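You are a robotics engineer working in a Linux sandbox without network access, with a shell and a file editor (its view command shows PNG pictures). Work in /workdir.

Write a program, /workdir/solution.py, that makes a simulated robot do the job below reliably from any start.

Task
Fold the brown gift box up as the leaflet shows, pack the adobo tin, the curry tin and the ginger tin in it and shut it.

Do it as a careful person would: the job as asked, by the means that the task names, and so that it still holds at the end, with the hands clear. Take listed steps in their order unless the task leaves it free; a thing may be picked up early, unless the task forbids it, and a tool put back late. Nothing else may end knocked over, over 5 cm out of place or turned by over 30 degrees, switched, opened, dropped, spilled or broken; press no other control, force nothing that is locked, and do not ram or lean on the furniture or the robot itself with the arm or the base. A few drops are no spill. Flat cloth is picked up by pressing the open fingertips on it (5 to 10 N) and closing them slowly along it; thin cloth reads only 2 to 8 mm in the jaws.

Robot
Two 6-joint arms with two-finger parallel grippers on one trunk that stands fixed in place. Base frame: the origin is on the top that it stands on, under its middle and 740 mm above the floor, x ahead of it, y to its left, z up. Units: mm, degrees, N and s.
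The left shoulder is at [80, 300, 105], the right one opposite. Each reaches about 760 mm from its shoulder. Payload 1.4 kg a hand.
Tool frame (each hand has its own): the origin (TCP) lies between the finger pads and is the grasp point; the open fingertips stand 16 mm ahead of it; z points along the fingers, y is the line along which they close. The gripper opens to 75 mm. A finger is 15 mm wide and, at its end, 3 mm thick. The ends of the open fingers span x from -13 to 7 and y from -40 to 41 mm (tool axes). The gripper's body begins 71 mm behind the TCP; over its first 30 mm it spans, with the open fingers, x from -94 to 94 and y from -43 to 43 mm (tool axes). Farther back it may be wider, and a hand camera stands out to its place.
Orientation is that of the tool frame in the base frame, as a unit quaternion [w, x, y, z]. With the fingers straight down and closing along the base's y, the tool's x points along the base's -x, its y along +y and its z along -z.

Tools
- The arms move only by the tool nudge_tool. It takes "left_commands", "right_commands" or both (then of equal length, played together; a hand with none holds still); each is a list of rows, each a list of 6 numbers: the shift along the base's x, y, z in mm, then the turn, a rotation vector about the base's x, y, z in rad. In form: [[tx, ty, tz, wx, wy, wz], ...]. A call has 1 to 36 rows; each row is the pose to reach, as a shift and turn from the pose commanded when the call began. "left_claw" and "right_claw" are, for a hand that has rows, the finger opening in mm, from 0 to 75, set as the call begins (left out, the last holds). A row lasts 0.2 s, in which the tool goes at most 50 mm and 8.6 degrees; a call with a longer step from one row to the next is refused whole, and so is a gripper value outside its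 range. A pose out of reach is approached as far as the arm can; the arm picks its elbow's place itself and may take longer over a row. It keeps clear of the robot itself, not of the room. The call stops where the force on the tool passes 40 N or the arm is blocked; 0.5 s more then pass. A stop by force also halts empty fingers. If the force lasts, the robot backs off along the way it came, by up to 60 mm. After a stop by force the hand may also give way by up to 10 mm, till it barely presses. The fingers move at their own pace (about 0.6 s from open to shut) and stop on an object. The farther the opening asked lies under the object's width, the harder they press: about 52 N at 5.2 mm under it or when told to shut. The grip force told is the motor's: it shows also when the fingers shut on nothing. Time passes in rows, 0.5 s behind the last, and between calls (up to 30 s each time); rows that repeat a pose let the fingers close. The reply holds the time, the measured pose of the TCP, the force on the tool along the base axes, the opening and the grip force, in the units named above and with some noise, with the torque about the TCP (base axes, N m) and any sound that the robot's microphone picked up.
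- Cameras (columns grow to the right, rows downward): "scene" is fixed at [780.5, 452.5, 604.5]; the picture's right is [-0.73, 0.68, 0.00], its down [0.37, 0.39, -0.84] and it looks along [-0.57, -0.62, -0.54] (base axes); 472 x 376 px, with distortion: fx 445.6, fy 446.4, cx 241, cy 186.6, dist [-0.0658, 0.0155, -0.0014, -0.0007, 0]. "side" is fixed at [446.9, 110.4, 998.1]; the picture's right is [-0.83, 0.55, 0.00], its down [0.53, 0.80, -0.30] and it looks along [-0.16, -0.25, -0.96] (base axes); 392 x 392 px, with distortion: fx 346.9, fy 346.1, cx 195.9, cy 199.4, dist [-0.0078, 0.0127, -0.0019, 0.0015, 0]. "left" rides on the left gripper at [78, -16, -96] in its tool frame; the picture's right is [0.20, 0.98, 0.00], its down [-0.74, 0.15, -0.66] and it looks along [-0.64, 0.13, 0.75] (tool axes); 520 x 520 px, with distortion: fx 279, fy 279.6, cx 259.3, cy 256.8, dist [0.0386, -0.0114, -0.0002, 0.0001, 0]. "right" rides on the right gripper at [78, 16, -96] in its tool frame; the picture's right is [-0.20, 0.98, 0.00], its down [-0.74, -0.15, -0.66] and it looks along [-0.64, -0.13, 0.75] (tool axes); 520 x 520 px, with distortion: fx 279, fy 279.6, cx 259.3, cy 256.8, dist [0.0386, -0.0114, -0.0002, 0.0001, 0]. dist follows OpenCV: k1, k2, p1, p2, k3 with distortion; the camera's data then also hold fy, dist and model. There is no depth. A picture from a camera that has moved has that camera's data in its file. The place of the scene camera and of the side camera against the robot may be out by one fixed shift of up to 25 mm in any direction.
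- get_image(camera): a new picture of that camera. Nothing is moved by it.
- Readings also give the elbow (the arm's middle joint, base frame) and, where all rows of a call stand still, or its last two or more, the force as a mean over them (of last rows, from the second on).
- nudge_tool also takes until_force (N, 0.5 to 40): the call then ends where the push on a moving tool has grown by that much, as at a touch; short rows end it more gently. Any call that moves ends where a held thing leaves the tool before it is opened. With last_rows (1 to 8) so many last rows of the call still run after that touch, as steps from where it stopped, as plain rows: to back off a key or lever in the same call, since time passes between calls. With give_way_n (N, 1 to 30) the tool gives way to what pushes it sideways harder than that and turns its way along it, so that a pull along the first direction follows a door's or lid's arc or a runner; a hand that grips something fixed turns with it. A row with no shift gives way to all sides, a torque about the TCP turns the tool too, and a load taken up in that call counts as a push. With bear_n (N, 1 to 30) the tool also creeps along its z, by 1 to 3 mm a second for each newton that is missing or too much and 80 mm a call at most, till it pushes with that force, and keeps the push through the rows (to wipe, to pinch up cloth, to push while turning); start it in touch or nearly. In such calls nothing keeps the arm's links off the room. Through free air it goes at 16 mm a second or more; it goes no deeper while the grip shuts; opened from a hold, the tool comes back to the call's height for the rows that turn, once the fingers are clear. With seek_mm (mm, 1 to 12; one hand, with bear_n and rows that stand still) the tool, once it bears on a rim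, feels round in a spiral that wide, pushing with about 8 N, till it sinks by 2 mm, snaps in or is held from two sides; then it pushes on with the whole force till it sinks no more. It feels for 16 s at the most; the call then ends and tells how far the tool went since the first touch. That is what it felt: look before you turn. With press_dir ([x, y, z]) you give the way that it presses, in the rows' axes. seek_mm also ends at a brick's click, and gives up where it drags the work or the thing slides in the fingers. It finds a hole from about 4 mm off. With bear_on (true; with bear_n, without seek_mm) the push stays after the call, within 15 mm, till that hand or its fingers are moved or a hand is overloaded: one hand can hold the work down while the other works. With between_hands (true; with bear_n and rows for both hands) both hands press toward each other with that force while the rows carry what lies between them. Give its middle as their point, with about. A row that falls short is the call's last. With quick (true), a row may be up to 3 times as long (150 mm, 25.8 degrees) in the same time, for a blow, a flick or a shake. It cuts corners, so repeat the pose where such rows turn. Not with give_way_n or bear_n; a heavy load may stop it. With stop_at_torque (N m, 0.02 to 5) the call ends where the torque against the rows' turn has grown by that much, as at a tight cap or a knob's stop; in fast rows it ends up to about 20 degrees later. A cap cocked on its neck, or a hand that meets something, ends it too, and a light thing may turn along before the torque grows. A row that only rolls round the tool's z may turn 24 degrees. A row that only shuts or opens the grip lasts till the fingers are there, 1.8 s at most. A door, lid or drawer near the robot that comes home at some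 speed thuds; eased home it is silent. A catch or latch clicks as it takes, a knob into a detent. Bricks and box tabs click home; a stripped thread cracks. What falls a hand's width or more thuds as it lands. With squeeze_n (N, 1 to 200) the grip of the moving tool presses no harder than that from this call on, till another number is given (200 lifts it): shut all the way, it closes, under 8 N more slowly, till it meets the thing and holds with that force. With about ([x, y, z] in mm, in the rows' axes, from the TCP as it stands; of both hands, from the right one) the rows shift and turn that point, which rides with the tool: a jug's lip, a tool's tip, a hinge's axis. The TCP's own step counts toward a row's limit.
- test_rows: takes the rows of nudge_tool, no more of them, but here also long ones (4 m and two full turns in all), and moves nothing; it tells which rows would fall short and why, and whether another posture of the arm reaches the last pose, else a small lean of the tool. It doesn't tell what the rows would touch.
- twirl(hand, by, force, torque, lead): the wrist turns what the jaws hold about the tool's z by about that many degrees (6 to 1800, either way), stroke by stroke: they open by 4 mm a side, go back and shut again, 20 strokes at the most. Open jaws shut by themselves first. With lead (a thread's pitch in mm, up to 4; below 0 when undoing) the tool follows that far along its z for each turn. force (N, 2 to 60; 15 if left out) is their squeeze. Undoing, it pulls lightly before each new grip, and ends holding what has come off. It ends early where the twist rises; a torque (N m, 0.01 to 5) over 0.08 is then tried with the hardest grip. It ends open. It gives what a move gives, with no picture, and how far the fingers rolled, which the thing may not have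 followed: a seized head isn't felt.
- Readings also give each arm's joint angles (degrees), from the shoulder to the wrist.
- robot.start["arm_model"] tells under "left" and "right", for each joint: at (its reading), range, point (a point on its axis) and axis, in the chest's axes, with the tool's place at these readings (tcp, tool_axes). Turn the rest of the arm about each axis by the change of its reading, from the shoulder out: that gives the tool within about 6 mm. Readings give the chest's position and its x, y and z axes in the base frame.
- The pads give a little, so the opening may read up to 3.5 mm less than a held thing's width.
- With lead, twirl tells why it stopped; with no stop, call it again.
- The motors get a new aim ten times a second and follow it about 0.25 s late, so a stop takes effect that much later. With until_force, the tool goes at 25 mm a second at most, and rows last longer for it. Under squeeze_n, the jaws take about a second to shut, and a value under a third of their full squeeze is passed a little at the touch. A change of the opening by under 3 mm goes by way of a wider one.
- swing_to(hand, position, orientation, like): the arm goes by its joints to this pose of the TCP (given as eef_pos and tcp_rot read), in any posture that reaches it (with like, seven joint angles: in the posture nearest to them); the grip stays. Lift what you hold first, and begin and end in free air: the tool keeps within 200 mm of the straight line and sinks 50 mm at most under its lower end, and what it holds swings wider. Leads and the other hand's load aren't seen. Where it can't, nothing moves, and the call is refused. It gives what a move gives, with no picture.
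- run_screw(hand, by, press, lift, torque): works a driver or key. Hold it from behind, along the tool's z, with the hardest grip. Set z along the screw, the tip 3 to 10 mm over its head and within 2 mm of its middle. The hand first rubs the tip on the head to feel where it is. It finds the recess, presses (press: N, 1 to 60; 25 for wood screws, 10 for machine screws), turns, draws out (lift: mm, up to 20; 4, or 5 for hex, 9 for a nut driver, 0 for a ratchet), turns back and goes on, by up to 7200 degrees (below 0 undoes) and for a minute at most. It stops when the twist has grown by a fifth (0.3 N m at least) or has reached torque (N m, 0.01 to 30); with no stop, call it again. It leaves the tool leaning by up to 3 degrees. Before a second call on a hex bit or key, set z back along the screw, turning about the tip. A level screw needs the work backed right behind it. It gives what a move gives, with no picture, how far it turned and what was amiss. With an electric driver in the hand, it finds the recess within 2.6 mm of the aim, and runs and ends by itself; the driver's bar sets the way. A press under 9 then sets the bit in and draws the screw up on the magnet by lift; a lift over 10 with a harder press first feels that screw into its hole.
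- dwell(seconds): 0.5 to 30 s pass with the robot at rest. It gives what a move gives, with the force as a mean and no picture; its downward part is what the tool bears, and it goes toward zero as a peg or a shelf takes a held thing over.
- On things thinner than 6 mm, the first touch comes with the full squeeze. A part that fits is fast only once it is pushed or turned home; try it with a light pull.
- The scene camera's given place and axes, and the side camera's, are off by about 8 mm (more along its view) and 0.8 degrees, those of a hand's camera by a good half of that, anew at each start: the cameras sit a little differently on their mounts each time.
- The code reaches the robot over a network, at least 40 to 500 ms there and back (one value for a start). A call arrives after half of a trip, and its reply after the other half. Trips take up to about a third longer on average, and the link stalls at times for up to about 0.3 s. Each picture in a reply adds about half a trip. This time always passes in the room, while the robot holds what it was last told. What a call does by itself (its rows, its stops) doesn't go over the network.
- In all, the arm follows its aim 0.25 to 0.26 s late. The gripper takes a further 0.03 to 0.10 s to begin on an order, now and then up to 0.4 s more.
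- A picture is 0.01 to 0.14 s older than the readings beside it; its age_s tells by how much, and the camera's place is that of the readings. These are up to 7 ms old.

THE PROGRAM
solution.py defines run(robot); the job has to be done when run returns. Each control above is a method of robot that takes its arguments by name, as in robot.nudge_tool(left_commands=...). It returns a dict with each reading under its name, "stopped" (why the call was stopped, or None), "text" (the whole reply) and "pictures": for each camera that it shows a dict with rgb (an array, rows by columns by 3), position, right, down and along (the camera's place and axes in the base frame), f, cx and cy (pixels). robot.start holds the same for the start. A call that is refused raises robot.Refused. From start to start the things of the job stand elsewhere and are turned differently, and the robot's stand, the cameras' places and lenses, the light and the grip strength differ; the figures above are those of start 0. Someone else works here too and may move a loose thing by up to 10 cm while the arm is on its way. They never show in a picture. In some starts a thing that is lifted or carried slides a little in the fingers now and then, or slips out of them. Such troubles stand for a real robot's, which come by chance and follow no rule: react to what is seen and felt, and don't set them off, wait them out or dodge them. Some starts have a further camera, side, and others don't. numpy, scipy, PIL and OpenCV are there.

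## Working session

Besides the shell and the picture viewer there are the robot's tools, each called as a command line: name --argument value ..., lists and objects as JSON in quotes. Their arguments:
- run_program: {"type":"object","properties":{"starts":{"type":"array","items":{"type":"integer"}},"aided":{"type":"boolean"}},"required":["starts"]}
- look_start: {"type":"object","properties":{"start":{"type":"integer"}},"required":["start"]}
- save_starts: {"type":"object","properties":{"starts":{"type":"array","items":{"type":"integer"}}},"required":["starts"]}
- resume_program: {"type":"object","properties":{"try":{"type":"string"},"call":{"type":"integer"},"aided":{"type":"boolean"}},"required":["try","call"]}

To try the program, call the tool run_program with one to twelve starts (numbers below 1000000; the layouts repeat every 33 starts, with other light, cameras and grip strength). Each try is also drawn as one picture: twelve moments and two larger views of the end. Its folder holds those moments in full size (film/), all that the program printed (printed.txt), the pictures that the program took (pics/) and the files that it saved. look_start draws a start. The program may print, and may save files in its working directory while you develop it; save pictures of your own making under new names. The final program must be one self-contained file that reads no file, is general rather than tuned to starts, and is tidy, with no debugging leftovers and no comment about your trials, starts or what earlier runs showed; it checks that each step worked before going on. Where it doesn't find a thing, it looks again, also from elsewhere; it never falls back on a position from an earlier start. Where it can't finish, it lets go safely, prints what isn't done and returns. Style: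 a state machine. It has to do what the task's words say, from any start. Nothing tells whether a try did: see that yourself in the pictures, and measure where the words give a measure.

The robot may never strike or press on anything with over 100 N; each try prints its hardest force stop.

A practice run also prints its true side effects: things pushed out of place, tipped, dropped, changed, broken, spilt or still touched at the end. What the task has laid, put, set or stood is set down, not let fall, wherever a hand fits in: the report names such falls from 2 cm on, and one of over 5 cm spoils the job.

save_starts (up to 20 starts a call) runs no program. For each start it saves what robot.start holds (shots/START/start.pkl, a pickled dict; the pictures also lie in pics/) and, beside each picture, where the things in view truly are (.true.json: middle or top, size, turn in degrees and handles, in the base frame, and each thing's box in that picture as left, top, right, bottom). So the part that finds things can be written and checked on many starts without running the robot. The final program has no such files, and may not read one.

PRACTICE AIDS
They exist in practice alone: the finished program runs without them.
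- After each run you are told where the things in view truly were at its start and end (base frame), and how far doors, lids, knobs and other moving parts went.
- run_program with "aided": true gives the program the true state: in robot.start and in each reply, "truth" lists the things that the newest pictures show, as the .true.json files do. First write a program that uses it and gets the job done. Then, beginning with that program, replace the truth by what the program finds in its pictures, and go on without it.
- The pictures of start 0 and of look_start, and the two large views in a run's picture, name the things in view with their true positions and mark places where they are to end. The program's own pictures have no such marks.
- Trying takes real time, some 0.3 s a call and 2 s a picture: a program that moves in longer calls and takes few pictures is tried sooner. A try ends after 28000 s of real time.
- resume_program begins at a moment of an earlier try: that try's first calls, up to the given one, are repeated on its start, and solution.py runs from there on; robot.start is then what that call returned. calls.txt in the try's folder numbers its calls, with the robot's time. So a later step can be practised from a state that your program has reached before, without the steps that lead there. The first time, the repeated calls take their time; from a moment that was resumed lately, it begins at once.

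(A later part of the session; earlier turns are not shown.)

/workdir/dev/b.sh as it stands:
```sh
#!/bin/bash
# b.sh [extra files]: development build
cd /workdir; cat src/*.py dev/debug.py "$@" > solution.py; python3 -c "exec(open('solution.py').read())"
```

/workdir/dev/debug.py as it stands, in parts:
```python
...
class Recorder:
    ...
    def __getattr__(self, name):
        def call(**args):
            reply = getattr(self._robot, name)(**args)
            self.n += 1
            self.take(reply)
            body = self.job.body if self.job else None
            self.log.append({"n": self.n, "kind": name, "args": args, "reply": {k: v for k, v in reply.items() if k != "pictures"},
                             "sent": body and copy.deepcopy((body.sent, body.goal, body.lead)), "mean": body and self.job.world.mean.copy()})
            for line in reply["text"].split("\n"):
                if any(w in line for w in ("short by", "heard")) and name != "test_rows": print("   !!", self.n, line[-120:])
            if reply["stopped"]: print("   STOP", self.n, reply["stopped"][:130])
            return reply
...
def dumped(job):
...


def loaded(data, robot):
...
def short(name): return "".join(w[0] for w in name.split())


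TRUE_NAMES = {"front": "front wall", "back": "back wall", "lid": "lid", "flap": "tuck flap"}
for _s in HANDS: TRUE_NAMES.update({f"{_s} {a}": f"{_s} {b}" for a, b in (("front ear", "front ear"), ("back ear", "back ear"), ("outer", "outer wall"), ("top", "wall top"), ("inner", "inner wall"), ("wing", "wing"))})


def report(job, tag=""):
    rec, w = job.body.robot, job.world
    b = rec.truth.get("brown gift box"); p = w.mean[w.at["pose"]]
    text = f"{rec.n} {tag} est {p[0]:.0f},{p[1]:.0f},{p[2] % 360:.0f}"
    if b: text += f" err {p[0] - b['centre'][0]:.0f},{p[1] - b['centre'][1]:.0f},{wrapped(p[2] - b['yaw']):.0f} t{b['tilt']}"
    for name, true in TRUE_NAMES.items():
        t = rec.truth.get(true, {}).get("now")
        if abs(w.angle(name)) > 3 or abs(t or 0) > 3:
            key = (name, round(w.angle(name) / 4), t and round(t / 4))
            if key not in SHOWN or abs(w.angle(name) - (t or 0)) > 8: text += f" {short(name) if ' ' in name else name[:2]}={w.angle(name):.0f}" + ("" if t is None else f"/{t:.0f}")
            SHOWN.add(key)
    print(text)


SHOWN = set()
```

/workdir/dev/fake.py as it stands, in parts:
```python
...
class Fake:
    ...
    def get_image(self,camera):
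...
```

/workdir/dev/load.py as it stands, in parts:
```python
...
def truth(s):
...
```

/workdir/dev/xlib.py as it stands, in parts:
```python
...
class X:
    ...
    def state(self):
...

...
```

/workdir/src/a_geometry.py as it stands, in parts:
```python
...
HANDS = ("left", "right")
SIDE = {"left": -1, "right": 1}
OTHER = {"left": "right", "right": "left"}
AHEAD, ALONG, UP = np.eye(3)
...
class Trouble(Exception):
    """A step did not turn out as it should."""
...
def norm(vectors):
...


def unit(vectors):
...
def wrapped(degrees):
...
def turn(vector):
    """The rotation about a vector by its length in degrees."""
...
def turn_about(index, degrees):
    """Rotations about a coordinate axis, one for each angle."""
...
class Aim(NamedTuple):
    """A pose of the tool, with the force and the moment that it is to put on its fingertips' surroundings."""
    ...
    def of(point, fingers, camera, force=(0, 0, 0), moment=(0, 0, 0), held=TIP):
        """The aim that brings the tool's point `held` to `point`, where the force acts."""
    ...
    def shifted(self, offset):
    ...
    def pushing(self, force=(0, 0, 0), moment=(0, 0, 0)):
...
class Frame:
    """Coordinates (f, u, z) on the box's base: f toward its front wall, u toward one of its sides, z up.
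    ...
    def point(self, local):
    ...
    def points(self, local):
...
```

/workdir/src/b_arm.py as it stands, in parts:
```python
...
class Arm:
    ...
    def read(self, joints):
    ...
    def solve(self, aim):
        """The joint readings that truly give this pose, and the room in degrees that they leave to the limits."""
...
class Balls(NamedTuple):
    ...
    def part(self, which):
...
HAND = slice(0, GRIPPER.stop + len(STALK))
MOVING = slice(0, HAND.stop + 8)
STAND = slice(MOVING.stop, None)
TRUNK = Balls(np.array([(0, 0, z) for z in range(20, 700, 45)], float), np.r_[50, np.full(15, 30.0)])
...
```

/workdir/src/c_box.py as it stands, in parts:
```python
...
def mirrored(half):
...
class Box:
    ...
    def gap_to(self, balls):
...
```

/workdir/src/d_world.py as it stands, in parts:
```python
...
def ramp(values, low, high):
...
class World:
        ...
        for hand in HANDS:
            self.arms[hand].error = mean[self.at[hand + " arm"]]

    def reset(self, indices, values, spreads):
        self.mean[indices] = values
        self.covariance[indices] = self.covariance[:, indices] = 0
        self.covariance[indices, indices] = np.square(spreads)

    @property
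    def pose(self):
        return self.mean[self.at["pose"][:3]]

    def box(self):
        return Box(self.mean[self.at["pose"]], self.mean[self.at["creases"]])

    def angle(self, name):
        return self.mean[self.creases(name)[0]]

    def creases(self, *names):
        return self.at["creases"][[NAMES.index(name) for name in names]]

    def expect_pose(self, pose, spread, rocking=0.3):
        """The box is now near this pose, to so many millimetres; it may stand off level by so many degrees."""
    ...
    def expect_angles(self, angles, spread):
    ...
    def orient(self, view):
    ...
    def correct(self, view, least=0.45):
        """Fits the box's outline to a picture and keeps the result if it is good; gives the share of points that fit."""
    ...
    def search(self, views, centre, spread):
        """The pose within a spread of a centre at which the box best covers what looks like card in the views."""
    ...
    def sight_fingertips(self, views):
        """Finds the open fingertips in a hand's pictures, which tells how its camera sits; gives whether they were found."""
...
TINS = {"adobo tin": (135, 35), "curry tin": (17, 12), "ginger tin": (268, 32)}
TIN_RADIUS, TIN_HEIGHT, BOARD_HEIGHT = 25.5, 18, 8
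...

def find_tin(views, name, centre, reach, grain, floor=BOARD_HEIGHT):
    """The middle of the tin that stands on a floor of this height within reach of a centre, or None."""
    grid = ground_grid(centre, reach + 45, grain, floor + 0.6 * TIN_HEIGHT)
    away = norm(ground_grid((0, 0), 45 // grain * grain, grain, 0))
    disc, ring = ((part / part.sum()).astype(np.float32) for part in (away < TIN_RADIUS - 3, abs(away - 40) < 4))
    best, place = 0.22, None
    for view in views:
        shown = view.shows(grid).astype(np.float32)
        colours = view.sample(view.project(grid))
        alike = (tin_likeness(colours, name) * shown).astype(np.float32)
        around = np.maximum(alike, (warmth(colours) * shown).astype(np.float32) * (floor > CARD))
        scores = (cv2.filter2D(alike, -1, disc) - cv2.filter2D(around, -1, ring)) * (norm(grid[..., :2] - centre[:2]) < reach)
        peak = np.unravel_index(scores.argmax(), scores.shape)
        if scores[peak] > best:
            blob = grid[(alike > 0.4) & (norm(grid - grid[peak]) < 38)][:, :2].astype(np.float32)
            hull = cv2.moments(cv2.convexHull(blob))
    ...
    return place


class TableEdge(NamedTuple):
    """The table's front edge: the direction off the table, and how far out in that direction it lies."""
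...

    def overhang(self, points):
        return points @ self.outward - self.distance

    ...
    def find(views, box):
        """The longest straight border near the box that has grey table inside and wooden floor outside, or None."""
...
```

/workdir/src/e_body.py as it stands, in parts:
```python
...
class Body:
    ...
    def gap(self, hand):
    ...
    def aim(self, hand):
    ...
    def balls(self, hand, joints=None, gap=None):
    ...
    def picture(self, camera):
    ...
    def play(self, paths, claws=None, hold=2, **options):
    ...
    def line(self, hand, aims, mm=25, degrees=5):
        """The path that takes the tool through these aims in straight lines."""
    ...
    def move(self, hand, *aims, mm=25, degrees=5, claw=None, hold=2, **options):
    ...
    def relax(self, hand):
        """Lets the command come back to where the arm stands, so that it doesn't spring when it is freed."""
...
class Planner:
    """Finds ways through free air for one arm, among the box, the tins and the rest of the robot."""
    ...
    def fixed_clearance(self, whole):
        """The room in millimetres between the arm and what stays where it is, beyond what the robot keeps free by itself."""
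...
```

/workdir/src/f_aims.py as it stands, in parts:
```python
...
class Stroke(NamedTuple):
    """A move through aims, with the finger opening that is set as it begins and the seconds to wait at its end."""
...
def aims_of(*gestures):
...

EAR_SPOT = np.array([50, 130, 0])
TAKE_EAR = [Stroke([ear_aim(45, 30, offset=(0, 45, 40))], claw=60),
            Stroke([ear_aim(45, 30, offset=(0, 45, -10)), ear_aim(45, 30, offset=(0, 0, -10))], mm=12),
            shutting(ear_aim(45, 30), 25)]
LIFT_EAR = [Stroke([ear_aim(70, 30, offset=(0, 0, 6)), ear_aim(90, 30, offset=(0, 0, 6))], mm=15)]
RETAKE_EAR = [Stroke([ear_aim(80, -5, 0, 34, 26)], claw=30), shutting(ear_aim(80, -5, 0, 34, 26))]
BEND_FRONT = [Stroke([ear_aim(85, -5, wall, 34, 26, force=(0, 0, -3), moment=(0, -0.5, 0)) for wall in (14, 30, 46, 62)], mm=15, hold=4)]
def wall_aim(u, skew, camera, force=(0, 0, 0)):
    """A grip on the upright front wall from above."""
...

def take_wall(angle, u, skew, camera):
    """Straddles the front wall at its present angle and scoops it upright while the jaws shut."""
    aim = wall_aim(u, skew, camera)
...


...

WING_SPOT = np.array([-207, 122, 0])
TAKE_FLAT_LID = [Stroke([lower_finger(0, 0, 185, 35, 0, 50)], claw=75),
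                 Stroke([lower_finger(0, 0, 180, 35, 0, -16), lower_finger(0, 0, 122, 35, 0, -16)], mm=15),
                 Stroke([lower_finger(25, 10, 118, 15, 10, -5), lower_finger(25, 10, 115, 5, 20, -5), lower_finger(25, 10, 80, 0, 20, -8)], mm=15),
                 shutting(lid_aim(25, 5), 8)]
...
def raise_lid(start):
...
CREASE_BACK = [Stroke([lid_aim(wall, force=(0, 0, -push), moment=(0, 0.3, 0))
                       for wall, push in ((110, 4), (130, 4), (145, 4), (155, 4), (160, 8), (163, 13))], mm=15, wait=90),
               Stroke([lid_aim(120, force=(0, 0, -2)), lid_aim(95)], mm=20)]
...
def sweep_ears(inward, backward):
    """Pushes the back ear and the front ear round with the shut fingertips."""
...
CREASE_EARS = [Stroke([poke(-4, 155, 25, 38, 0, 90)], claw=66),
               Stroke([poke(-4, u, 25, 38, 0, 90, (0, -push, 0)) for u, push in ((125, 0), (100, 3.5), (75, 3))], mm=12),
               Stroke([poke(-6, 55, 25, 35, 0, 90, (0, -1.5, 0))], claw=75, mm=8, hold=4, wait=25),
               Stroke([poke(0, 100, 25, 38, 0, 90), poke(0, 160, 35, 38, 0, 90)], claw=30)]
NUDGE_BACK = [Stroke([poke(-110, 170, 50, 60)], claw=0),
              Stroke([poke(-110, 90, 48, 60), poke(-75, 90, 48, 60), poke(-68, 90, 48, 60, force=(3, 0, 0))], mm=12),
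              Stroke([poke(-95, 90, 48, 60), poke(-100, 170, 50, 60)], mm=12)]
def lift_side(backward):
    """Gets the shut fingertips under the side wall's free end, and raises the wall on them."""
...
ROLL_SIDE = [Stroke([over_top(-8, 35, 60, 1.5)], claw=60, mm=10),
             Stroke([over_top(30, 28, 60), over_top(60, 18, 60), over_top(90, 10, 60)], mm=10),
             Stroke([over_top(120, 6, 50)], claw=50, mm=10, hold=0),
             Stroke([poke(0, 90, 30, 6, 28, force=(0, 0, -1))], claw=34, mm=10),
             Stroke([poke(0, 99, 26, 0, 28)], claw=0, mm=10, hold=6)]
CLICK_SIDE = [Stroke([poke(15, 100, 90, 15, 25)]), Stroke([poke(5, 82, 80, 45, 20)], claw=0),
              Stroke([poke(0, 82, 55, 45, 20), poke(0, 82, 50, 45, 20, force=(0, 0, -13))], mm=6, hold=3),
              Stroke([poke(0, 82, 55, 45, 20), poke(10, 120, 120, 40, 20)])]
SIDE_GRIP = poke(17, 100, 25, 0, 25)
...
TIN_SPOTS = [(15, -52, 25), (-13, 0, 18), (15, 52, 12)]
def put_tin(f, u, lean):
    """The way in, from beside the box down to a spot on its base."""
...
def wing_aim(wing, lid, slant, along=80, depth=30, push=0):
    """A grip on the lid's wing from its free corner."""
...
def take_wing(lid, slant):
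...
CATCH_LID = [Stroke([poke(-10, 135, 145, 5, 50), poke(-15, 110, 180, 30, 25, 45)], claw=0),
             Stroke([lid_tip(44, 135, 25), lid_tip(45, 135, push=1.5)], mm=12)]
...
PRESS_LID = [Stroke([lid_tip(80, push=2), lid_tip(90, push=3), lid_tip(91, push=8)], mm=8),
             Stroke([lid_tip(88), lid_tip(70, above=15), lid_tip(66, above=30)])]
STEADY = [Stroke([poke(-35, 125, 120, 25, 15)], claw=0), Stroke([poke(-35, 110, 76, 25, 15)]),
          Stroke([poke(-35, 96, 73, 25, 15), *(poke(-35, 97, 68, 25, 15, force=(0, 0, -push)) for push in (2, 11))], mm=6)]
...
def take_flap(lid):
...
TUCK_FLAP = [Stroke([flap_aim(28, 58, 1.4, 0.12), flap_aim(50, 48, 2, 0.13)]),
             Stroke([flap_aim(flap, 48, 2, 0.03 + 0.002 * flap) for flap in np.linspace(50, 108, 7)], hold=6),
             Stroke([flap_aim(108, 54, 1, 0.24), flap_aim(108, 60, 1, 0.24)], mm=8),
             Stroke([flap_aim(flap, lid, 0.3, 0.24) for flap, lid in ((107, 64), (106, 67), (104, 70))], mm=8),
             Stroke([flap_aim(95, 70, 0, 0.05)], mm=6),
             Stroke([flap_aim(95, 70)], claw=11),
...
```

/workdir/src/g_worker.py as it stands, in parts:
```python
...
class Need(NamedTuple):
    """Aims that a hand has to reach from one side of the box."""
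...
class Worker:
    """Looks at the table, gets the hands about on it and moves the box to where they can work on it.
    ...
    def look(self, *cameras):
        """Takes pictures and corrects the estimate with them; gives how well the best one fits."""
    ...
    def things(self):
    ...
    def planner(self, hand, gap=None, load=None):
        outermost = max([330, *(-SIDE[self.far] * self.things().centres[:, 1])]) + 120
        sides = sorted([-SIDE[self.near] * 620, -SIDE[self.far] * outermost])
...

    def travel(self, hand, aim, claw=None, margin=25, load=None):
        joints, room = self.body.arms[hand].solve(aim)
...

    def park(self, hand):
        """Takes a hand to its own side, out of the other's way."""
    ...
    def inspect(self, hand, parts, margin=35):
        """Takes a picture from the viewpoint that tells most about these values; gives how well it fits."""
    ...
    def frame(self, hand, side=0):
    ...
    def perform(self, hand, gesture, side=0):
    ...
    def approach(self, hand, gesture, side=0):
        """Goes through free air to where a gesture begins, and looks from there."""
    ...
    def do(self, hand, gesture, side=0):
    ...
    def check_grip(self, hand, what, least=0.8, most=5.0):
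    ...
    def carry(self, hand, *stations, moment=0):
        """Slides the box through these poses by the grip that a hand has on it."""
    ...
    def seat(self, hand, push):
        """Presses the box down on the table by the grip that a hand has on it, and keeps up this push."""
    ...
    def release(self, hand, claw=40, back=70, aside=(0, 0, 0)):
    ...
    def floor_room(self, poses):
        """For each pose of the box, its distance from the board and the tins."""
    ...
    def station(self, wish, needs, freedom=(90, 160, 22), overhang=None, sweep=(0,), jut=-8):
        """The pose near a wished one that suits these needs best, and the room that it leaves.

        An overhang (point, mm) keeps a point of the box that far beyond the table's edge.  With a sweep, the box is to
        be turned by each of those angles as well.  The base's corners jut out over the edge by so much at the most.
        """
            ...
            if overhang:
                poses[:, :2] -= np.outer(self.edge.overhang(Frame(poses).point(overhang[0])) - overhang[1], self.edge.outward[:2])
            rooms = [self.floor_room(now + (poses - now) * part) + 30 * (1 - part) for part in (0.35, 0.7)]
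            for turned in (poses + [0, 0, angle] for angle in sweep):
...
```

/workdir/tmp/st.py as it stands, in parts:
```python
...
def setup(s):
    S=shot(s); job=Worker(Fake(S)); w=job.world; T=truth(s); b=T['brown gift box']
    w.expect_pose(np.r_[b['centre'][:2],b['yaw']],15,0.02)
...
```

```bash
cd /workdir; cat > src/h_job.py <<'E'


# ------------------------------------------------------------------------------------------------------------ the job

class Job(Worker):
    """The state machine.  Each state is a method that does one step, checks it and names the next state."""

    def __init__(self, robot):
        super().__init__(robot)
        self.state, self.holder, self.camera_side, self.packed = "survey", None, 1, {}

    # ---- stations

    def ear_hand(self):
        """The hand and the side of the front ear that is nearest to the table's edge."""
        lead = self.frame("right").axes[:, 1] @ self.edge.outward
        return ("right", -1) if lead < 0.17 else ("left", 1)

    def ear_station(self):
        hand, side = self.ear_hand()
        needs = [Need(hand, [*aims_of(TAKE_EAR, LIFT_EAR), DRAG_SPOT], side)]
        return self.station(self.world.pose, needs, (0, 220, 0), (EAR_SPOT * [1, side, 1], 0), jut=40)

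    def bend_station(self, hand, side):
        needs = [Need(hand, aims_of(LIFT_EAR, RETAKE_EAR, BEND_FRONT), side), Need(self.near, aims_of(take_wall(30, 0, 0, self.camera_side)))]
        return self.station((*self.world.pose[:2], 92 + self.edge.heading), needs, (170, 200, 20))

    def turn_plan(self):
        """The camera's side, the place for turning the blank end for end and the angle to turn it by."""
        plans = []
        yaw = self.world.pose[2]
        ahead = (self.mirrored((0, 0, 288))[2] + self.edge.heading - yaw) % 360
        for camera in (1, -1):
            for angle in (ahead, ahead - 360):
                place, room = self.station((*self.mirrored((310, -170, 0))[:2], yaw), [Need(self.near, [wall_aim(0, 0, camera)])],
                                           (90, 220, 0), sweep=np.linspace(0, angle, 7))
                plans.append((room, camera, place, angle))
        return max(plans, key=lambda plan: plan[0])

    def lid_station(self):
        needs = [Need(self.near, [wall_aim(0, 0, self.camera_side)]), Need(self.far, aims_of(TAKE_FLAT_LID, raise_lid(0), CREASE_BACK))]
        wish = self.mirrored((355, -205, 288)) + [0, 0, self.edge.heading]
        return self.station(wish, needs, (0, 200, 20), (WING_SPOT * [1, SIDE[self.far], 1], 28))

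    def side_gestures(self, hand):
        inward, backward, lean = (38, 0, 15) if hand == self.far else (20, 12, 25)
        return sweep_ears(inward, backward), lift_side(lean)

    def side_station(self, hand):
        hold, wish = (HOLD_FRONT, (305, -255, 268)) if hand == self.far else (SIDE_GRIP, (375, -165, 245))
        work = aims_of(*self.side_gestures(hand), CREASE_EARS, ROLL_SIDE, CLICK_SIDE, NUDGE_BACK if hand == self.far else [])
        return self.station(self.mirrored(wish), [Need(OTHER[hand], [hold]), Need(hand, work[::2])], jut=5)

    def packer(self):
        return "left" if np.mean([place[1] for place in self.tins.values()]) > 0 else "right"

    def packing_station(self):
        needs = [Need(self.far, [SIDE_GRIP]), Need(self.packer(), [aim for spot in TIN_SPOTS for aim in put_tin(*spot)[::2]])]
        return self.station(self.mirrored((310, -150, 268)), needs)

    def slant(self, hand):
        return 45 if hand == self.far else 60

    def wing_station(self):
        needs = [Need(hand, [*aims_of(take_wing(-5, self.slant(hand))), wing_aim(70, -5, self.slant(hand)), wing_aim(98, -5, self.slant(hand))])
                 for hand in HANDS]
        return self.station(self.mirrored((360, -150, 252)), [*needs, Need(self.far, [SIDE_GRIP])])

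    def tuck_station(self):
        needs = [*(Need(hand, [wing_aim(98, 45, self.slant(hand))]) for hand in HANDS),
                 Need(self.near, aims_of(CATCH_LID, PRESS_LID[:1], STEADY[1:])), Need(self.far, aims_of(take_flap(70), TUCK_FLAP)[::2])]
        return self.station(self.mirrored((365, -150, 266)), needs)
E
python3 - <<'E'
p='/workdir/src/f_aims.py'; s=open(p).read()
s=s.replace("EAR_SPOT = np.array([50, 130, 0])","DRAG_SPOT = Aim.of(np.array([-20, 0, 4.0]), -UP, ALONG)\nEAR_SPOT = np.array([50, 130, 0])")
s=s.replace("WING_SPOT = np.array([-207, 122, 0])","WING_SPOT = np.array([-207, 180, 0])")
s=s.replace('''def take_wall(''','''HOLD_FRONT = wall_aim(60, -28, -1)


def take_wall(''')
open(p,'w').write(s)
p='/workdir/src/d_world.py'; s=open(p).read()
s=s.replace('''    def overhang(self, points):''','''    @property
    def heading(self):
        return math.degrees(math.atan2(self.outward[1], self.outward[0]))

    def overhang(self, points):''')
open(p,'w').write(s)
E
sed -i 's/job=Worker(Fake(S))/job=Job(Fake(S))/' tmp/st.py
cat > tmp/st2.py <<'E'
__name__='x'; exec(open('tmp/st.py').read())
def go(j,tag,r):
    p,room=r; print(f'{tag} {p[0]:.0f},{p[1]:.0f},{p[2]%360:.0f}'+(f'!{room:.0f}' if room<18 else ''),end=' '); j.world.expect_pose(p,1)
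for s in map(int,sys.argv[1:]):
    j=setup(s); w=j.world; t=time.time(); print(s,j.near[0],end=': ')
    hand,side=j.ear_hand(); go(j,'ear'+hand[0],j.ear_station()); j.camera_side=SIDE[j.near]; go(j,'bend',j.bend_station(hand,side)); w.expect_angles({'front':90},1)
    room,j.camera_side,p,a=j.turn_plan(); go(j,f'turn({j.camera_side},{a:.0f})',(p+[0,0,a],room)); go(j,'lid',j.lid_station()); w.expect_angles({'back':85},1)
    for h in (j.far,j.near):
        go(j,h[0],j.side_station(h)); w.expect_angles({f'{h} {n}':90 for n in ('front ear','back ear','outer','top','inner')},1)
    go(j,'pack',j.packing_station()); j.tins={}; go(j,'wing',j.wing_station()); go(j,'tuck',j.tuck_station()); print(f'{time.time()-t:.0f}s')
E
export OMP_NUM_THREADS=1; python3 tmp/st2.py 0 1 4 7 15 21 22 24 27 30 > tmp/o1 & python3 tmp/st2.py 5 9 12 14 18 28 > tmp/o2; wait; cat tmp/o1 tmp/o2
```

```text
0 r: earl 352,-116,59!-5 bend 314,-237,110!14 turn(1,179) 290,-209,288 lid 354,-203,289 l 289,-272,277 r 372,-149,252 pack 310,-150,268 wing 360,-150,252 tuck 384,-123,275!15 4s
1 r: earr 326,-238,110 bend 326,-238,92 turn(-1,-164) 286,-323,288 lid 328,-188,294!3 l 305,-255,268 r 336,-105,260 pack 310,-150,268 wing 315,-136,251 tuck 343,-77,273!6 4s
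4 r: earl 315,-112,61 bend 293,-125,103 turn(1,186) 297,-169,289 lid 334,-184,294!6 l 305,-255,268 r 346,-123,261 pack 310,-150,268 wing 320,-115,255 tuck 348,-107,270!15 4s
7 r: earr 325,-215,108 bend 325,-215,92 turn(1,196) 281,-221,288 lid 327,-182,295!0 l 304,-255,266 r 337,-117,262 pack 310,-150,268 wing 314,-132,258 tuck 345,-107,272!9 4s
15 r: earl 117,-187,18!-85 bend 38,-61,31!6 turn(1,-148) 191,113,243!-58 lid 147,-218,255!-30 l 236,-85,274!1 r 295,2,267 pack 226,-65,252 wing 286,-5,252 tuck 336,-26,278!-40 4s
21 r: earr 304,-217,118 bend 304,-217,92 turn(1,196) 279,-215,288 lid 327,-229,296!-5 l 305,-255,268 r 329,-101,263 pack 310,-150,268 wing 305,-121,256 tuck 345,-107,272!12 4s
22 r: earr 336,-266,101 bend 328,-279,93 turn(-1,-165) 252,-350,288 lid 327,-265,295!-3 l 287,-277,280!7 r 339,-144,259 pack 310,-150,268 wing 315,-144,252 tuck 357,-117,272!2 4s
24 r: earr 365,1,112 bend 296,-83,105 turn(1,183) 310,-170,288 lid 349,-203,289 l 305,-255,268 r 370,-146,255 pack 310,-150,268 wing 356,-150,252 tuck 387,-117,272 4s
27 r: earr 405,-6,125!-78 bend 339,-245,97!4 turn(1,191) 356,-256,288 lid 397,-229,286 l 261,-295,256 r 385,-162,245 pack 310,-150,268 wing 360,-150,252 tuck 430,-201,271 4s
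30 r: earr 327,-245,112!16 bend 325,-274,84 turn(1,204) 290,-269,288 lid 334,-260,294!3 l 277,-281,279!5 r 344,-138,259 pack 310,-150,268 wing 317,-145,251 tuck 362,-129,270!4 4s
5 l: earl 362,148,64 bend 321,171,93 turn(1,-201) 310,170,252 lid 352,205,252 r 305,255,272 l 371,149,290 pack 340,90,286 wing 360,150,288 tuck 384,117,267 4s
9 l: earr 297,124,123 bend 276,122,90 turn(-1,162) 278,134,252 lid 326,102,246!1 r 323,164,256 l 341,81,273 pack 319,55,278 wing 300,131,295 tuck 349,114,269!13 4s
12 l: earr 407,31,98 bend 269,121,88 turn(-1,164) 310,170,252 lid 357,203,253 r 317,252,269 l 380,155,292 pack 364,94,283 wing 349,143,290 tuck 384,117,267 4s
14 l: earr 417,13,88 bend 290,127,86 turn(1,-194) 310,170,252 lid 353,205,251 r 305,255,272 l 371,149,290 pack 349,97,285 wing 360,150,288 tuck 384,117,267 4s
18 l: earr 338,86,104 bend 287,124,91 turn(-1,161) 289,177,252 lid 329,190,246!4 r 305,255,272 l 341,123,281 pack 329,66,280 wing 317,138,288 tuck 352,104,269!16 4s
28 l: earr 299,121,122 bend 283,125,91 turn(1,-199) 281,172,252 lid 322,104,246!1 r 305,255,272 l 333,110,280 pack 318,59,279 wing 300,136,294 tuck 349,114,269!14 4s
```

```bash
cd /workdir; cat > tmp/why.py <<'E'
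def why(j,pose,needs,lim=15):
    out=[]
    for hand,aims,side in needs:
        fr=Frame(pose,side or SIDE[hand]); pl=j.planner(hand)
        for i,a in enumerate(map(fr.place,aims)):
            q,room=j.body.arms[hand].solve(a); wh=j.body.balls(hand,q,40); mv=wh.part(MOVING)
            c={'ik':2.5*room,'thing':mv.gap_to(pl.things)+8,'trunk':mv.gap_to(TRUNK)-7,'stand':wh.part(HAND).gap_to(wh.part(STAND))+3}
            c['wall']=pl.fixed_clearance(wh)+8.01; k=min(c,key=c.get)
            if c[k]<lim: out.append((round(c[k]),f'{hand[0]}{i}:{k}{c[k]:.0f}'+(str(q.round()) if k=='ik' else '')))
    return [o[1] for o in sorted(out)[:3]], 'floor',round(j.floor_room(pose[None])[0]),'jut',round(j.edge.overhang(Frame(pose).points(j.BASE_CORNERS)).max())
_st=Worker.station
def station(self,wish,needs,*a,**k):
    r=_st(self,wish,needs,*a,**k)
    if r[1]<10 and 'sweep' not in k: print('\n    ',*why(self,r[0],needs),end=' ')
    return r
Worker.station=station
E
sed -i "s|^def go|if os.environ.get('WHY'): exec(open('tmp/why.py').read())\ndef go|" tmp/st2.py
export OMP_NUM_THREADS=1 WHY=1; python3 tmp/st2.py 0 1 15 > tmp/o1 & python3 tmp/st2.py 22 27 > tmp/o2; wait; cat tmp/o1 tmp/o2
```

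```text
0 r: 
     ['l6:ik-4[ 61.  66.  26.  88.  89. -60.]'] floor -5 jut -2 earl 352,-116,59!-5 bend 314,-237,110!14 turn(1,179) 290,-209,288 lid 354,-203,289 l 289,-272,277 r 372,-149,252 pack 310,-150,268 wing 360,-150,252 tuck 384,-123,275!15 4s
1 r: earr 326,-238,110 bend 326,-238,92 turn(-1,-164) 286,-323,288 
     ['l15:trunk3', 'l14:trunk4', 'l13:trunk11'] floor 10 jut 11 lid 328,-188,294!3 l 305,-255,268 r 336,-105,260 pack 310,-150,268 wing 315,-136,251 
     ['l8:thing6', 'l0:ik8[ 17.  18. 153. -85.   7.  95.]', 'l0:ik10[ 75.  16. 139. -56. 174.  15.]'] floor 50 jut -6 tuck 343,-77,273!6 4s
15 r: 
     ['l0:ik-85[52. 74. 13. 69. 41.  4.]', 'l1:ik-37[52. 79. 13. 64. 41.  4.]', 'l6:trunk-6'] floor 180 jut 0 earl 117,-187,18!-85 
     ['r0:ik6[  96.  -31.  129.   81.   89. -116.]', 'r1:ik8[  96.  -28.  149.   59.   89. -115.]', 'r2:trunk14'] floor 144 jut -162 bend 38,-61,31!6 turn(1,-148) 191,113,243!-58 
     ['l15:trunk-30', 'l14:trunk-20', 'r0:stand-18'] floor 236 jut 47 lid 147,-218,255!-30 
     ['l5:wall1', 'l9:stand2', 'r0:wall10'] floor 88 jut 28 l 236,-85,274!1 r 295,2,267 pack 226,-65,252 wing 286,-5,252 
     ['l0:ik-11[  8.  13. 164. -92.   3.  97.]', 'l0:ik-3[ 76.  11. 127.  35. 179.  88.]', 'l1:ik-1[ 20.  18. 159. -89.  15.  93.]'] floor 136 jut 57 tuck 336,-26,278!-40 4s
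22 r: earr 336,-266,101 bend 328,-279,93 turn(-1,-165) 252,-350,288 
     ['l14:trunk-3', 'l15:trunk-3', 'l13:trunk3'] floor 25 jut 19 lid 327,-265,295!-3 
     ['l9:thing7'] floor 25 jut -40 l 287,-277,280!7 r 339,-144,259 pack 310,-150,268 wing 315,-144,252 
     ['l8:thing2', 'r0:wall9', 'l9:thing11'] floor 5 jut 14 tuck 357,-117,272!2 4s
27 r: 
     ['r0:ik-78[ 9. 74. 14. 75. 39. -6.]', 'r1:ik-30[ 9. 80. 14. 69. 39. -6.]'] floor -10 jut -4 earr 405,-6,125!-78 
     [] floor 16 jut -104 bend 339,-245,97!4 turn(1,191) 356,-256,288 lid 397,-229,286 l 261,-295,256 r 385,-162,245 pack 310,-150,268 wing 360,-150,252 tuck 430,-201,271 4s
```

```bash
cd /workdir; python3 - <<'E'
p='/workdir/src/g_worker.py'; s=open(p).read()
s=s.replace('''                poses[:, :2] -= np.outer(self.edge.overhang(Frame(poses).point(overhang[0])) - overhang[1], self.edge.outward[:2])
''','''                beyond = self.edge.overhang(Frame(poses).point(overhang[0]))
                poses[:, :2] -= np.outer(beyond - np.clip(beyond, *overhang[1:]), self.edge.outward[:2])
''')
s=s.replace("An overhang (point, mm) keeps a point of the box that far beyond the table's edge.  With a sweep, the box is to\n        be turned by each of those angles as well.  The base's corners jut out over the edge by so much at the most.",
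"An overhang (point, least, most) keeps a point of the box so far beyond the table's edge.  With a sweep, the box is\n        to be turned by each of those angles as well.  The base's corners may jut out over the edge by so much.")
open(p,'w').write(s)
p='/workdir/src/h_job.py'; s=open(p).read()
s=s.replace("(0, 220, 0), (EAR_SPOT * [1, side, 1], 0), jut=40)","(0, 220, 0), (EAR_SPOT * [1, side, 1], 0, 0), jut=40)")
s=s.replace("(0, 200, 20), (WING_SPOT * [1, SIDE[self.far], 1], 28))","(60, 200, 20), (WING_SPOT * [1, SIDE[self.far], 1], 28, 70), jut=15)")
s=s.replace("return self.station(self.mirrored((365, -150, 266)), needs)","return self.station(self.mirrored((365, -150, 266)), needs, jut=0)")
s+='''
    # ---- looking

    def locate(self, *hands, spread=6, rocking=0.3):
        """Finds the box again after it may have moved; these hands, which are free, take a close look."""
        expected = self.world.pose
        self.world.expect_pose(expected, spread, rocking)
        if self.look(*self.fixed) < 0.5:
            self.world.expect_pose(self.world.search([self.views[camera] for camera in self.fixed], expected, (130, 130, 35)), 15, rocking)
            for camera in self.fixed:
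                self.world.correct(self.views[camera])
        for hand in hands:
            self.inspect(hand, np.r_[self.world.at["pose"], self.world.at["creases"]])

    def find_blank(self):
        self.world.expect_pose((280, 0, 90), 20, 0.02)
        self.world.expect_pose(self.world.search(list(self.views.values()), np.array([290, 0, 180]), (170, 450, 180)), 25, 0.02)
        return max(self.world.correct(self.views[camera]) or 0 for camera in (*self.fixed, *HANDS)) > 0.55

    def find_tins(self, views):
        for name in TINS:
            place = find_tin([self.world.orient(view) for view in views], name, np.array([200, 150, 0]), 620, 4, edge=self.edge)
            if place is not None:
                self.tins[name] = place
        if len(self.tins) == len(TINS):
            places = np.array(list(self.tins.values())) * [1, 1, 0]
            along = np.linalg.svd(places - places.mean(0))[2][0]
            self.board = np.array([places.mean(0) + along * i + np.cross(UP, along) * j - 18 * UP
                                   for i in np.linspace(-115, 115, 8) for j in (-25, 25)])

    def calibrate(self, hand):
        """Measures an arm's true geometry from pictures of the flat blank; gives these pictures."""
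        album = [self.views[hand]]
        for _ in range(7):
            self.inspect(hand, np.r_[self.world.at[hand + " arm"], self.world.at[hand]], 50)
            album.append(self.views[hand])
        self.world.sight_fingertips(album)
        self.park(hand)
        return album

    # ---- states

    def survey(self):
        if not self.find_blank():
            raise Trouble("the blank is not in sight")
        views = list(self.views.values())
        self.edge = TableEdge.find([self.world.orient(view) for view in views], self.world.box())
        self.find_tins([self.views[camera] for camera in self.fixed])
        if (self.world.pose[1] + np.mean([place[1] for place in self.tins.values()])) / 2 > 270:
            self.near, self.far = self.far, self.near
        self.camera_side = SIDE[self.near]
        for hand in (self.near, self.far):
            views += self.calibrate(hand)
        self.look(*self.fixed)
        self.edge = TableEdge.find([self.world.orient(view) for view in views], self.world.box())
        self.find_tins([self.views[camera] for camera in self.fixed])
        return "drag_to_edge"

    def drag_to_edge(self):
        """Slides the blank until a front ear hangs over the table's edge, where a finger fits under it."""
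        hand, side = self.ear_hand()
        for _ in range(6):
            station, _ = self.ear_station()
            way = (station - self.world.pose) * [1, 1, 0]
            if abs(way @ self.edge.outward) < 9 and norm(way) < 35:
                return "raise_front"
            self.drag(hand, side, way)
        raise Trouble("the blank does not slide to the table's edge")

    def drag(self, hand, side, way):
        before, spot = self.world.pose, self.frame(hand, side).place(DRAG_SPOT)
        self.travel(hand, spot.shifted(45 * UP), 75)
        self.locate(spread=3, rocking=0.02)
        if norm(self.world.pose - before) > 15:
            return
        pull = spot.pushing(14 * (0.7 * unit(way) - UP))
        self.body.move(hand, spot.shifted(8 * UP), hold=0)
        self.body.move(hand, spot.pushing(-14 * UP), mm=6)
        self.body.move(hand, pull, pull.shifted(way), mm=15)
        self.body.relax(hand)
        self.body.move(hand, self.body.aim(hand).shifted(60 * UP))
        self.world.expect_pose(before + 0.8 * way, 20)
        self.locate(hand, spread=6 + 0.15 * norm(way), rocking=0.02)

    def raise_front(self):
        """Takes the overhanging ear, and folds the front wall up by it."""
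        hand, side = self.ear_hand()
        ear = ("right" if side > 0 else "left") + " front ear"
        self.do(hand, TAKE_EAR, side)
        self.check_grip(hand, "the ear")
        self.perform(hand, LIFT_EAR, side)
        self.world.expect_angles({ear: 88}, 5)
        self.carry(hand, self.bend_station(hand, side)[0])
        self.body.relax(hand)
        self.body.grip(hand, 20)
        self.world.expect_angles({ear: 75}, 10)
        self.locate(spread=12)
        self.perform(hand, RETAKE_EAR, side)
        self.check_grip(hand, "the ear")
        self.perform(hand, BEND_FRONT, side)
        self.release(hand, 30, 45, 30 * UP)
        self.world.expect_angles({"front": 31, ear: 49}, 9)
        self.locate(hand, spread=12)
        if hand != self.near:
            self.park(hand)
        return "turn_round"

    def hold_front(self, u, skew, camera):
        self.do(self.near, take_wall(self.world.angle("front"), u, skew, camera))
        self.check_grip(self.near, "the front wall")
        self.world.expect_angles({"front": 88}, 3)

    def turn_round(self):
        """Turns the blank by its front wall, so that the lid lies away from the robot with a wing over the table's edge."""
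        _, self.camera_side, place, angle = self.turn_plan()
        self.hold_front(0, 0, self.camera_side)
        self.carry(self.near, place)
        self.carry(self.near, *(place + [0, 0, part] for part in np.linspace(0, angle, 11)[1:]), moment=0.1 * np.sign(angle))
        station, _ = self.lid_station()
        self.carry(self.near, station)
        self.seat(self.near, 8)
        self.locate(self.far, spread=12, rocking=1)
        return "raise_back"

    def raise_back(self):
        """Folds the back wall up by the lid, and far over, so that it stays upright."""
        self.do(self.far, TAKE_FLAT_LID)
        self.check_grip(self.far, "the lid")
        self.perform(self.far, raise_lid(25))
        self.world.expect_angles({"back": 95}, 3)
        self.release(self.near, 60, 85)
        self.park(self.near)
        self.perform(self.far, CREASE_BACK)
        self.release(self.far, 60, 100)
        self.world.expect_angles({"back": 84, "front": 52, "left back ear": -10, "right back ear": -10}, 7)
        self.world.expect_angles({"lid": 0, "left wing": 0, "right wing": 0}, 3)
        self.locate(self.far, spread=12)
        self.park(self.far)
        return "far_side"

    def build_side(self, hand):
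        """Folds the ears in, raises the outer wall, rolls the inner wall over them and presses its tabs home."""
        holder, (sweep, lift) = OTHER[hand], self.side_gestures(hand)
        self.carry(holder, self.side_station(hand)[0])
        self.seat(holder, 12)
        self.locate(hand, spread=10, rocking=0.6)
        self.do(hand, sweep)
        self.perform(hand, CREASE_EARS)
        self.world.expect_angles({hand + " front ear": 95, hand + " back ear": 95}, 8)
        self.locate(hand, spread=4)
        if hand == self.far:
            self.do(hand, NUDGE_BACK)
        self.approach(hand, lift)
        frame, held = self.frame(hand), self.body.aim(holder)
        self.body.move(holder, held.turned(turn(9 * SIDE[hand] * frame.axes[:, 0]), frame.point((0, -103, 0))).pushing())
        self.perform(hand, lift[1:2])
        self.body.play({hand: self.body.line(hand, [frame.place(lift[2].aims[0])], 10), holder: self.body.line(holder, [held.pushing(), held], 10)})
        self.perform(hand, lift[3:] + ROLL_SIDE)
        self.check_grip(hand, "the doubled side wall", 5, 14)
        self.body.relax(hand)
        self.body.grip(hand, 30)
        self.perform(hand, CLICK_SIDE)
        self.world.expect_angles({f"{hand} {panel}": 90 for panel in ("front ear", "back ear", "outer", "top", "inner")}, 1.5)
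        self.release(holder)
        self.world.expect_angles({"front": 85, "back": 85}, 3)
        self.park(holder)
        self.locate(hand)

    def far_side(self):
        self.locate(self.near, spread=2)
        self.hold_front(60, -28, -1)
        self.build_side(self.far)
        return "near_side"

    def hold_side(self):
        self.do(self.far, TAKE_SIDE)
        self.check_grip(self.far, "the side wall", 5, 14)

    def near_side(self):
        self.hold_side()
        self.build_side(self.near)
        self.park(self.near)
        return "pack"

    def shift_box(self, station):
        if norm((station - self.world.pose) * [1, 1, 3]) > 25:
            self.hold_side()
            self.carry(self.far, station)
            self.seat(self.far, 3)
            self.release(self.far, 35)
            self.locate(self.far, spread=10)

    def pack(self):
        hand = self.packer()
        self.shift_box(self.packing_station()[0])
        self.park(OTHER[hand])
        for name, spot in zip(list(self.tins), TIN_SPOTS):
            way = put_tin(*spot)
            self.take_tin(hand, name, self.frame(hand).place(way[-1]).axes)
            self.travel(hand, self.frame(hand).place(way[0]), load=28)
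            self.perform(hand, [Stroke(way[1:], mm=12)])
            self.body.relax(hand)
            self.body.grip(hand, 60, squeeze_n=200)
            self.perform(hand, [Stroke(way[2::-1])])
            self.packed[name] = spot
            self.locate(hand, spread=3)
        return "fold_wings"

    def tin_grip(self, hand, place, axes):
        """A grip on a tin with the lean of these axes, from the direction that leaves most room."""
        turned = turn_about(2, np.arange(0, 360, 10.0)) @ axes
        grips = Aim(place + 2 * UP - turned @ TIN_GRIP, turned)
        planner, rooms = self.planner(hand), []
        for lift in (0, 70):
            joints, room = self.body.arms[hand].solve(grips.shifted(lift * UP))
            shape = self.body.balls(hand, joints, 75)
            rooms += [room, 2 * planner.fixed_clearance(shape) + 25]
        best = (np.minimum(rooms, 40).min(0) + 0.1 * np.minimum(rooms, 60).mean(0)).argmax()
        return Aim(grips.place[best], turned[best])

    def take_tin(self, hand, name, axes):
        place = self.tins.pop(name)
        self.travel(hand, self.tin_grip(hand, place, axes).shifted(70 * UP), 75)
        seen = find_tin([self.world.orient(self.body.picture(hand))], name, place, 60, 1.5)
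        if seen is None:
            raise Trouble(f"the {name} is not in sight")
        grip = self.tin_grip(hand, seen, axes)
        self.travel(hand, grip.shifted(40 * UP), margin=10)
        self.body.move(hand, grip, mm=12)
        self.body.grip(hand, 0, squeeze_n=30, hold=4)
        self.check_grip(hand, "the " + name, 44, 56)
        self.body.move(hand, grip.shifted(45 * UP), mm=15)

    def both(self, aims, poses, claw=None, hold=2):
        """Takes each hand through its aims, in step, while the box goes through these poses."""
        paths = {hand: self.body.line(hand, [Frame(pose, SIDE[hand]).place(aim) for aim, pose in zip(aims(hand), poses)], 40, 8) for hand in HANDS}
        self.body.play(paths, dict.fromkeys(HANDS, claw), hold)

    def leave_wing(self, hand):
        self.release(hand, 16, 35, self.frame(hand).axes @ (0, 45, 10))

    def fold_wings(self):
        """Folds both wings at once, and lowers the lid by them until the side walls keep them in."""
        self.shift_box(self.wing_station()[0])
        lean = self.world.angle("back") + self.world.angle("lid") - 90
        for hand in HANDS:
            self.approach(hand, take_wing(lean, self.slant(hand)))
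        start, end = self.world.pose, self.tuck_station()[0]
        for hand in HANDS:
            self.perform(hand, take_wing(lean, self.slant(hand))[1:2])
        self.both(lambda hand: [wing_aim(22, lean, self.slant(hand))] * 4, [start] * 4, 0)
        for hand in HANDS:
            self.check_grip(hand, "a wing")
        self.both(lambda hand: [wing_aim(wing, lean, self.slant(hand)) for wing in np.linspace(27, 98, 15)], [start] * 15)
        lids = np.linspace(lean, 45, 17)[1:]
        self.both(lambda hand: [wing_aim(98, lid, self.slant(hand), push=1.5) for lid in lids], start + np.outer(ramp(lids, 10, 45), end - start))
        self.body.move(self.far, self.body.aim(self.far).pushing(-5 * UP))
        self.world.expect_angles({"left wing": 95, "right wing": 95, "lid": 45}, 5)
        self.world.expect_angles({"back": 88}, 2)
        self.leave_wing(self.near)
        self.world.expect_pose(end, 8)
        self.locate(spread=8)
        self.perform(self.near, CATCH_LID)
        self.leave_wing(self.far)
        self.locate(spread=4)
        self.perform(self.near, LOWER_LID + PRESS_LID)
        self.world.expect_angles({"left wing": 88, "right wing": 88, "lid": 70}, 5)
        self.locate(self.near, self.far, spread=12)
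        return "tuck_flap"

    def lid_lean(self):
        return self.world.angle("back") + self.world.angle("lid") - 90

    def tuck_flap(self):
        """One hand steadies the box while the other bends the flap and lowers it in behind the front wall."""
        self.do(self.near, STEADY)
        self.do(self.far, take_flap(self.lid_lean()))
        self.check_grip(self.far, "the flap")
        self.perform(self.far, TUCK_FLAP)
        self.body.relax(self.near)
        self.body.move(self.near, self.body.aim(self.near).shifted(self.frame(self.near).axes @ (0, 15, 70)))
        self.world.expect_angles({"flap": 95, "lid": 70}, 7)
        self.locate(spread=5)
        self.do(self.near, REACH_LID + PRESS_LID)
        self.world.expect_angles({"flap": 87, "lid": 90}, 5)
        for hand in HANDS:
            self.park(hand)
        self.locate(spread=10)
        return None

    def step(self):
        self.state = getattr(self, self.state)()
'''
open(p,'w').write(s)
p='/workdir/src/d_world.py'; s=open(p).read()
s=s.replace("def find_tin(views, name, centre, reach, grain, floor=BOARD_HEIGHT):","def find_tin(views, name, centre, reach, grain, floor=BOARD_HEIGHT, edge=None):")
s=s.replace("    best, place = 0.22, None\n","    allowed = (norm(grid[..., :2] - centre[:2]) < reach) & (edge.overhang(grid) < -10 if edge else True)\n    best, place = 0.22, None\n")
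s=s.replace("* (norm(grid[..., :2] - centre[:2]) < reach)\n","* allowed\n")
open(p,'w').write(s)
p='/workdir/dev/debug.py'; s=open(p).read()
s=s.replace('''("wing", "wing")''','''("wing", "lid wing")''')
s=s[:s.index("def report(")]+'''def report(job, tag=""):
    rec, w = job.body.robot, job.world
    b = rec.truth.get("brown gift box"); p = w.mean[w.at["pose"]]
    text = f"{rec.n} {tag} {p[0]:.0f},{p[1]:.0f},{p[2] % 360:.0f}"
    if b: text += f" e{p[0] - b['centre'][0]:.0f},{p[1] - b['centre'][1]:.0f},{wrapped(p[2] - b['yaw']):.0f}" + (f" t{b['tilt']}" if b['tilt'] else "")
    for name, true in TRUE_NAMES.items():
        t = rec.truth.get(true, {}); t = t.get("now") if t.get("n", 0) > rec.n - 6 else None
        if abs(w.angle(name)) > 3 or abs(t or 0) > 3:
            last = SHOWN.get(name, (0, 0))
            if abs(w.angle(name) - last[0]) > 5 or (t is not None and abs(t - last[1]) > 5):
                text += f" {short(name) if ' ' in name else name[:2]}={w.angle(name):.0f}" + ("" if t is None else f"/{t:.0f}"); SHOWN[name] = (w.angle(name), last[1] if t is None else t)
    note(text)


SHOWN, NOTES, SNAP, STOP_AT = {}, [], None, None


def note(text): NOTES.append(text)


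def traced(cls, name, after):
    plain = getattr(cls, name)
    def wrapper(self, *a, **k):
        out = plain(self, *a, **k); after(self, out, *a, **k); return out
    setattr(cls, name, wrapper)


traced(Job, "locate", lambda job, out, *a, **k: report(job, "L"))
traced(Worker, "station", lambda job, out, *a, **k: "sweep" in k or note(f"   station {out[0].round()} room {out[1]:.0f}"))
traced(World, "correct", lambda w, out, view, *a, **k: FITS.append((view.camera, out)))
FITS = []


def run(robot):
    rec = Recorder(robot)
    if SNAP:
        job = loaded(base64.b85decode(SNAP), rec); job.body.reply = robot.start; rec.n = job.calls
    else: job = Job(rec)
    rec.job, line = job, []
    try:
        while job.state and job.state != STOP_AT:
            job.calls = rec.n; open(f"snap_{rec.n}_{job.state}.pkl", "wb").write(dumped(job))
            note(f"== {rec.n} {job.state}"); line.append(f"{rec.n}:{job.state}"); job.step()
        job.calls = rec.n; open(f"snap_{rec.n}_{job.state}.pkl", "wb").write(dumped(job))
    except Trouble as e:
        note(f"TROUBLE {rec.n} {e} " + " ".join(f.name + ":" + str(f.lineno) for f in traceback.extract_tb(e.__traceback__)[2:6]))
        for c in job.fixed: rec.get_image(camera=c)
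        report(job, "end")
    except Exception:
        note(traceback.format_exc()[-900:])
    finally:
        open("notes.txt", "w").write("\\n".join(NOTES) + "\\n"); print(line[-1:], "clicks", job.body.clicks)
        pickle.dump({"log": rec.log, "fits": FITS, "start": {k: v for k, v in robot.start.items() if k != "pictures"}}, open("log.pkl", "wb"))
'''
s=s.replace('''print("   !!", self.n, line[-120:])''','''note(f"   !! {self.n} {line[-70:]}")''').replace('''print("   STOP", self.n, reply["stopped"][:130])''','''note(f"   STOP {self.n} {reply['stopped'][:130]}")''')
s=s.replace('''"mean": body and self.job.world.mean.copy()}''','''"mean": body and self.job.world.mean.copy(),
                             "cov": name == "get_image" and body and self.job.world.covariance.astype(np.float32)}''')
open(p,'w').write(s)
E
cat > dev/rs.sh <<'E'
#!/bin/bash
# rs.sh RUN START STATE [stop_state] : build that resumes from a snapshot; prints the try and the call to give
cd /workdir; d=$(ls -d runs/$(printf %03d $1)_start$2); f=$(ls $d/snap_*_$3.pkl | sort -t_ -k3 -n | head -${N:-1} | tail -1)
python3 -c "
import base64;print('SNAP =',repr(base64.b85encode(open('$f','rb').read()).decode()));print('STOP_AT =',repr('$4' or None))" > tmp/snap.py
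dev/b.sh tmp/snap.py $EXTRA; echo $f
E
chmod +x dev/rs.sh; dev/b.sh; cat > tmp/dry.py <<'E'
__name__='x'; exec(open('tmp/st.py').read())
Worker.check_grip=lambda *a,**k:None
Job.locate=lambda self,*h,**k:[self.inspect(x,self.world.at['pose']) for x in h]
Worker.look=lambda *a:1
_ft=find_tin; find_tin=lambda views,name,centre,*a,**k: centre
for s in map(int,sys.argv[1:]):
    j=setup(s); j.camera_side=SIDE[j.near]; j.state='drag_to_edge'; t=time.time()
    try:
        for h in HANDS: j.park(h)
        while j.state: j.step()
        print(s,'ok',j.body.robot.calls,round(time.time()-t))
    except Trouble as e:
        import traceback; print(s,j.state,e,[f.name+':'+str(f.lineno) for f in traceback.extract_tb(e.__traceback__)[2:6]])
E
export OMP_NUM_THREADS=1; python3 tmp/dry.py 24 1 0 > tmp/o1 2>&1 & python3 tmp/dry.py 5 9 6 > tmp/o2 2>&1; wait; tail -8 tmp/o1 tmp/o2 2>/dev/null || cat tmp/o1 tmp/o2
```

```text
24 ok 246 22
1 ok 248 21
0 drag_to_edge the left arm can't reach [ 265. -235.   65.] ['drag_to_edge:139', 'drag:144', 'travel:48']
5 pack the left arm can't reach [200. 662.  97.] ['pack:271', 'take_tin:295', 'travel:48']
9 drag_to_edge the right arm can't reach [220. 186.  65.] ['drag_to_edge:139', 'drag:144', 'travel:48']
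6 ok 248 22
```

```bash
cd /workdir; python3 - <<'E'
p='/workdir/src/g_worker.py'; s=open(p).read()
old=s[s.index("        outermost = max("):s.index("    def travel(")]
new='''        across = np.r_[self.things().centres[:, 1], -SIDE[self.near] * 490, -SIDE[self.far] * 320]
        bounds = np.array([(-110, across.min() - 130), (900, across.max() + 130)])
        return Planner(self.body, hand, self.world.box(), self.things(), bounds, max(self.body.gap(hand), gap or 0), load)

'''
s=s.replace(old,new); open(p,'w').write(s)
p='/workdir/src/f_aims.py'; s=open(p).read()
s=s.replace("DRAG_SPOT = Aim.of(np.array([-20, 0, 4.0]), -UP, ALONG)\n","DRAG_SPOTS = [Aim.of(np.array([f, u, 4.0]), -UP, camera) for u in (0, -60, 60) for f in (-15, -45) for camera in (ALONG, -ALONG)]\n")
open(p,'w').write(s)
p='/workdir/src/h_job.py'; s=open(p).read()
s=s.replace("[*aims_of(TAKE_EAR, LIFT_EAR), DRAG_SPOT]","aims_of(TAKE_EAR, LIFT_EAR)")
s=s.replace('''        hand, side = self.ear_hand()
        for _ in range(6):''','''        for _ in range(7):''')
s=s.replace("self.drag(hand, side, way)","self.drag(way)")
old=s[s.index("    def drag(self"):s.index("        self.travel(hand, spot.shifted(45")]
new='''    def drag_plan(self, way):
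        """The hand and the spot on the base for dragging the blank, and as much of the way as that hand can go."""
        plans = []
        for hand in HANDS:
            for spot in DRAG_SPOTS:
                shares = np.array([0, 0.35, 0.7, 1])
                rooms = np.min(self.rooms(self.world.pose + np.outer(shares, way), [Need(hand, [spot, spot.shifted(45 * UP)], 1)]), axis=0)
                plans += [(min(*rooms[:i + 1], 20) + 15 * shares[i] - norm(spot.tip) / 30, hand, spot, shares[i]) for i in (1, 2, 3)]
        _, hand, spot, share = max(plans, key=lambda plan: plan[0])
        return hand, Frame(self.world.pose).place(spot), way * share

    def drag(self, way):
        before, (hand, spot, way) = self.world.pose, self.drag_plan(way)
        self.park(OTHER[hand])
'''
s=s.replace(old,new)
s=s.replace('''        self.do(hand, TAKE_EAR, side)''','''        self.park(OTHER[hand])
        self.do(hand, TAKE_EAR, side)''')
open(p,'w').write(s)
E
export OMP_NUM_THREADS=1; python3 tmp/dry.py 0 2 4 7 10 21 22 30 > tmp/o1 2>&1 & python3 tmp/dry.py 5 9 12 14 16 18 31 27 > tmp/o2 2>&1; wait; cat tmp/o1 tmp/o2; dev/b.sh
```

```text
0 raise_front the left arm can't reach [ 198. -157.   67.] ['raise_front:185', 'release:139', 'move:114', 'line:108']
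2 ok 247 20
4 ok 242 21
7 ok 247 21
10 ok 250 22
21 fold_wings the left arm can't reach [276. -19.  75.] ['fold_wings:348', 'leave_wing:324', 'release:139', 'move:114']
22 far_side the left arm can't reach [ 455. -181.   56.] ['far_side:256', 'build_side:236', 'do:117', 'perform:107']
30 far_side the right arm can't reach [ 294. -393.  103.] ['far_side:255', 'hold_front:193', 'do:116', 'approach:112']
5 ok 248 21
9 ok 249 21
12 ok 249 20
14 ok 250 21
16 ok 240 20
18 ok 249 20
31 ok 249 23
27 raise_front the right arm can't reach [ 574. -106.   69.] ['raise_front:173', 'do:116', 'approach:112', 'travel:47']
```

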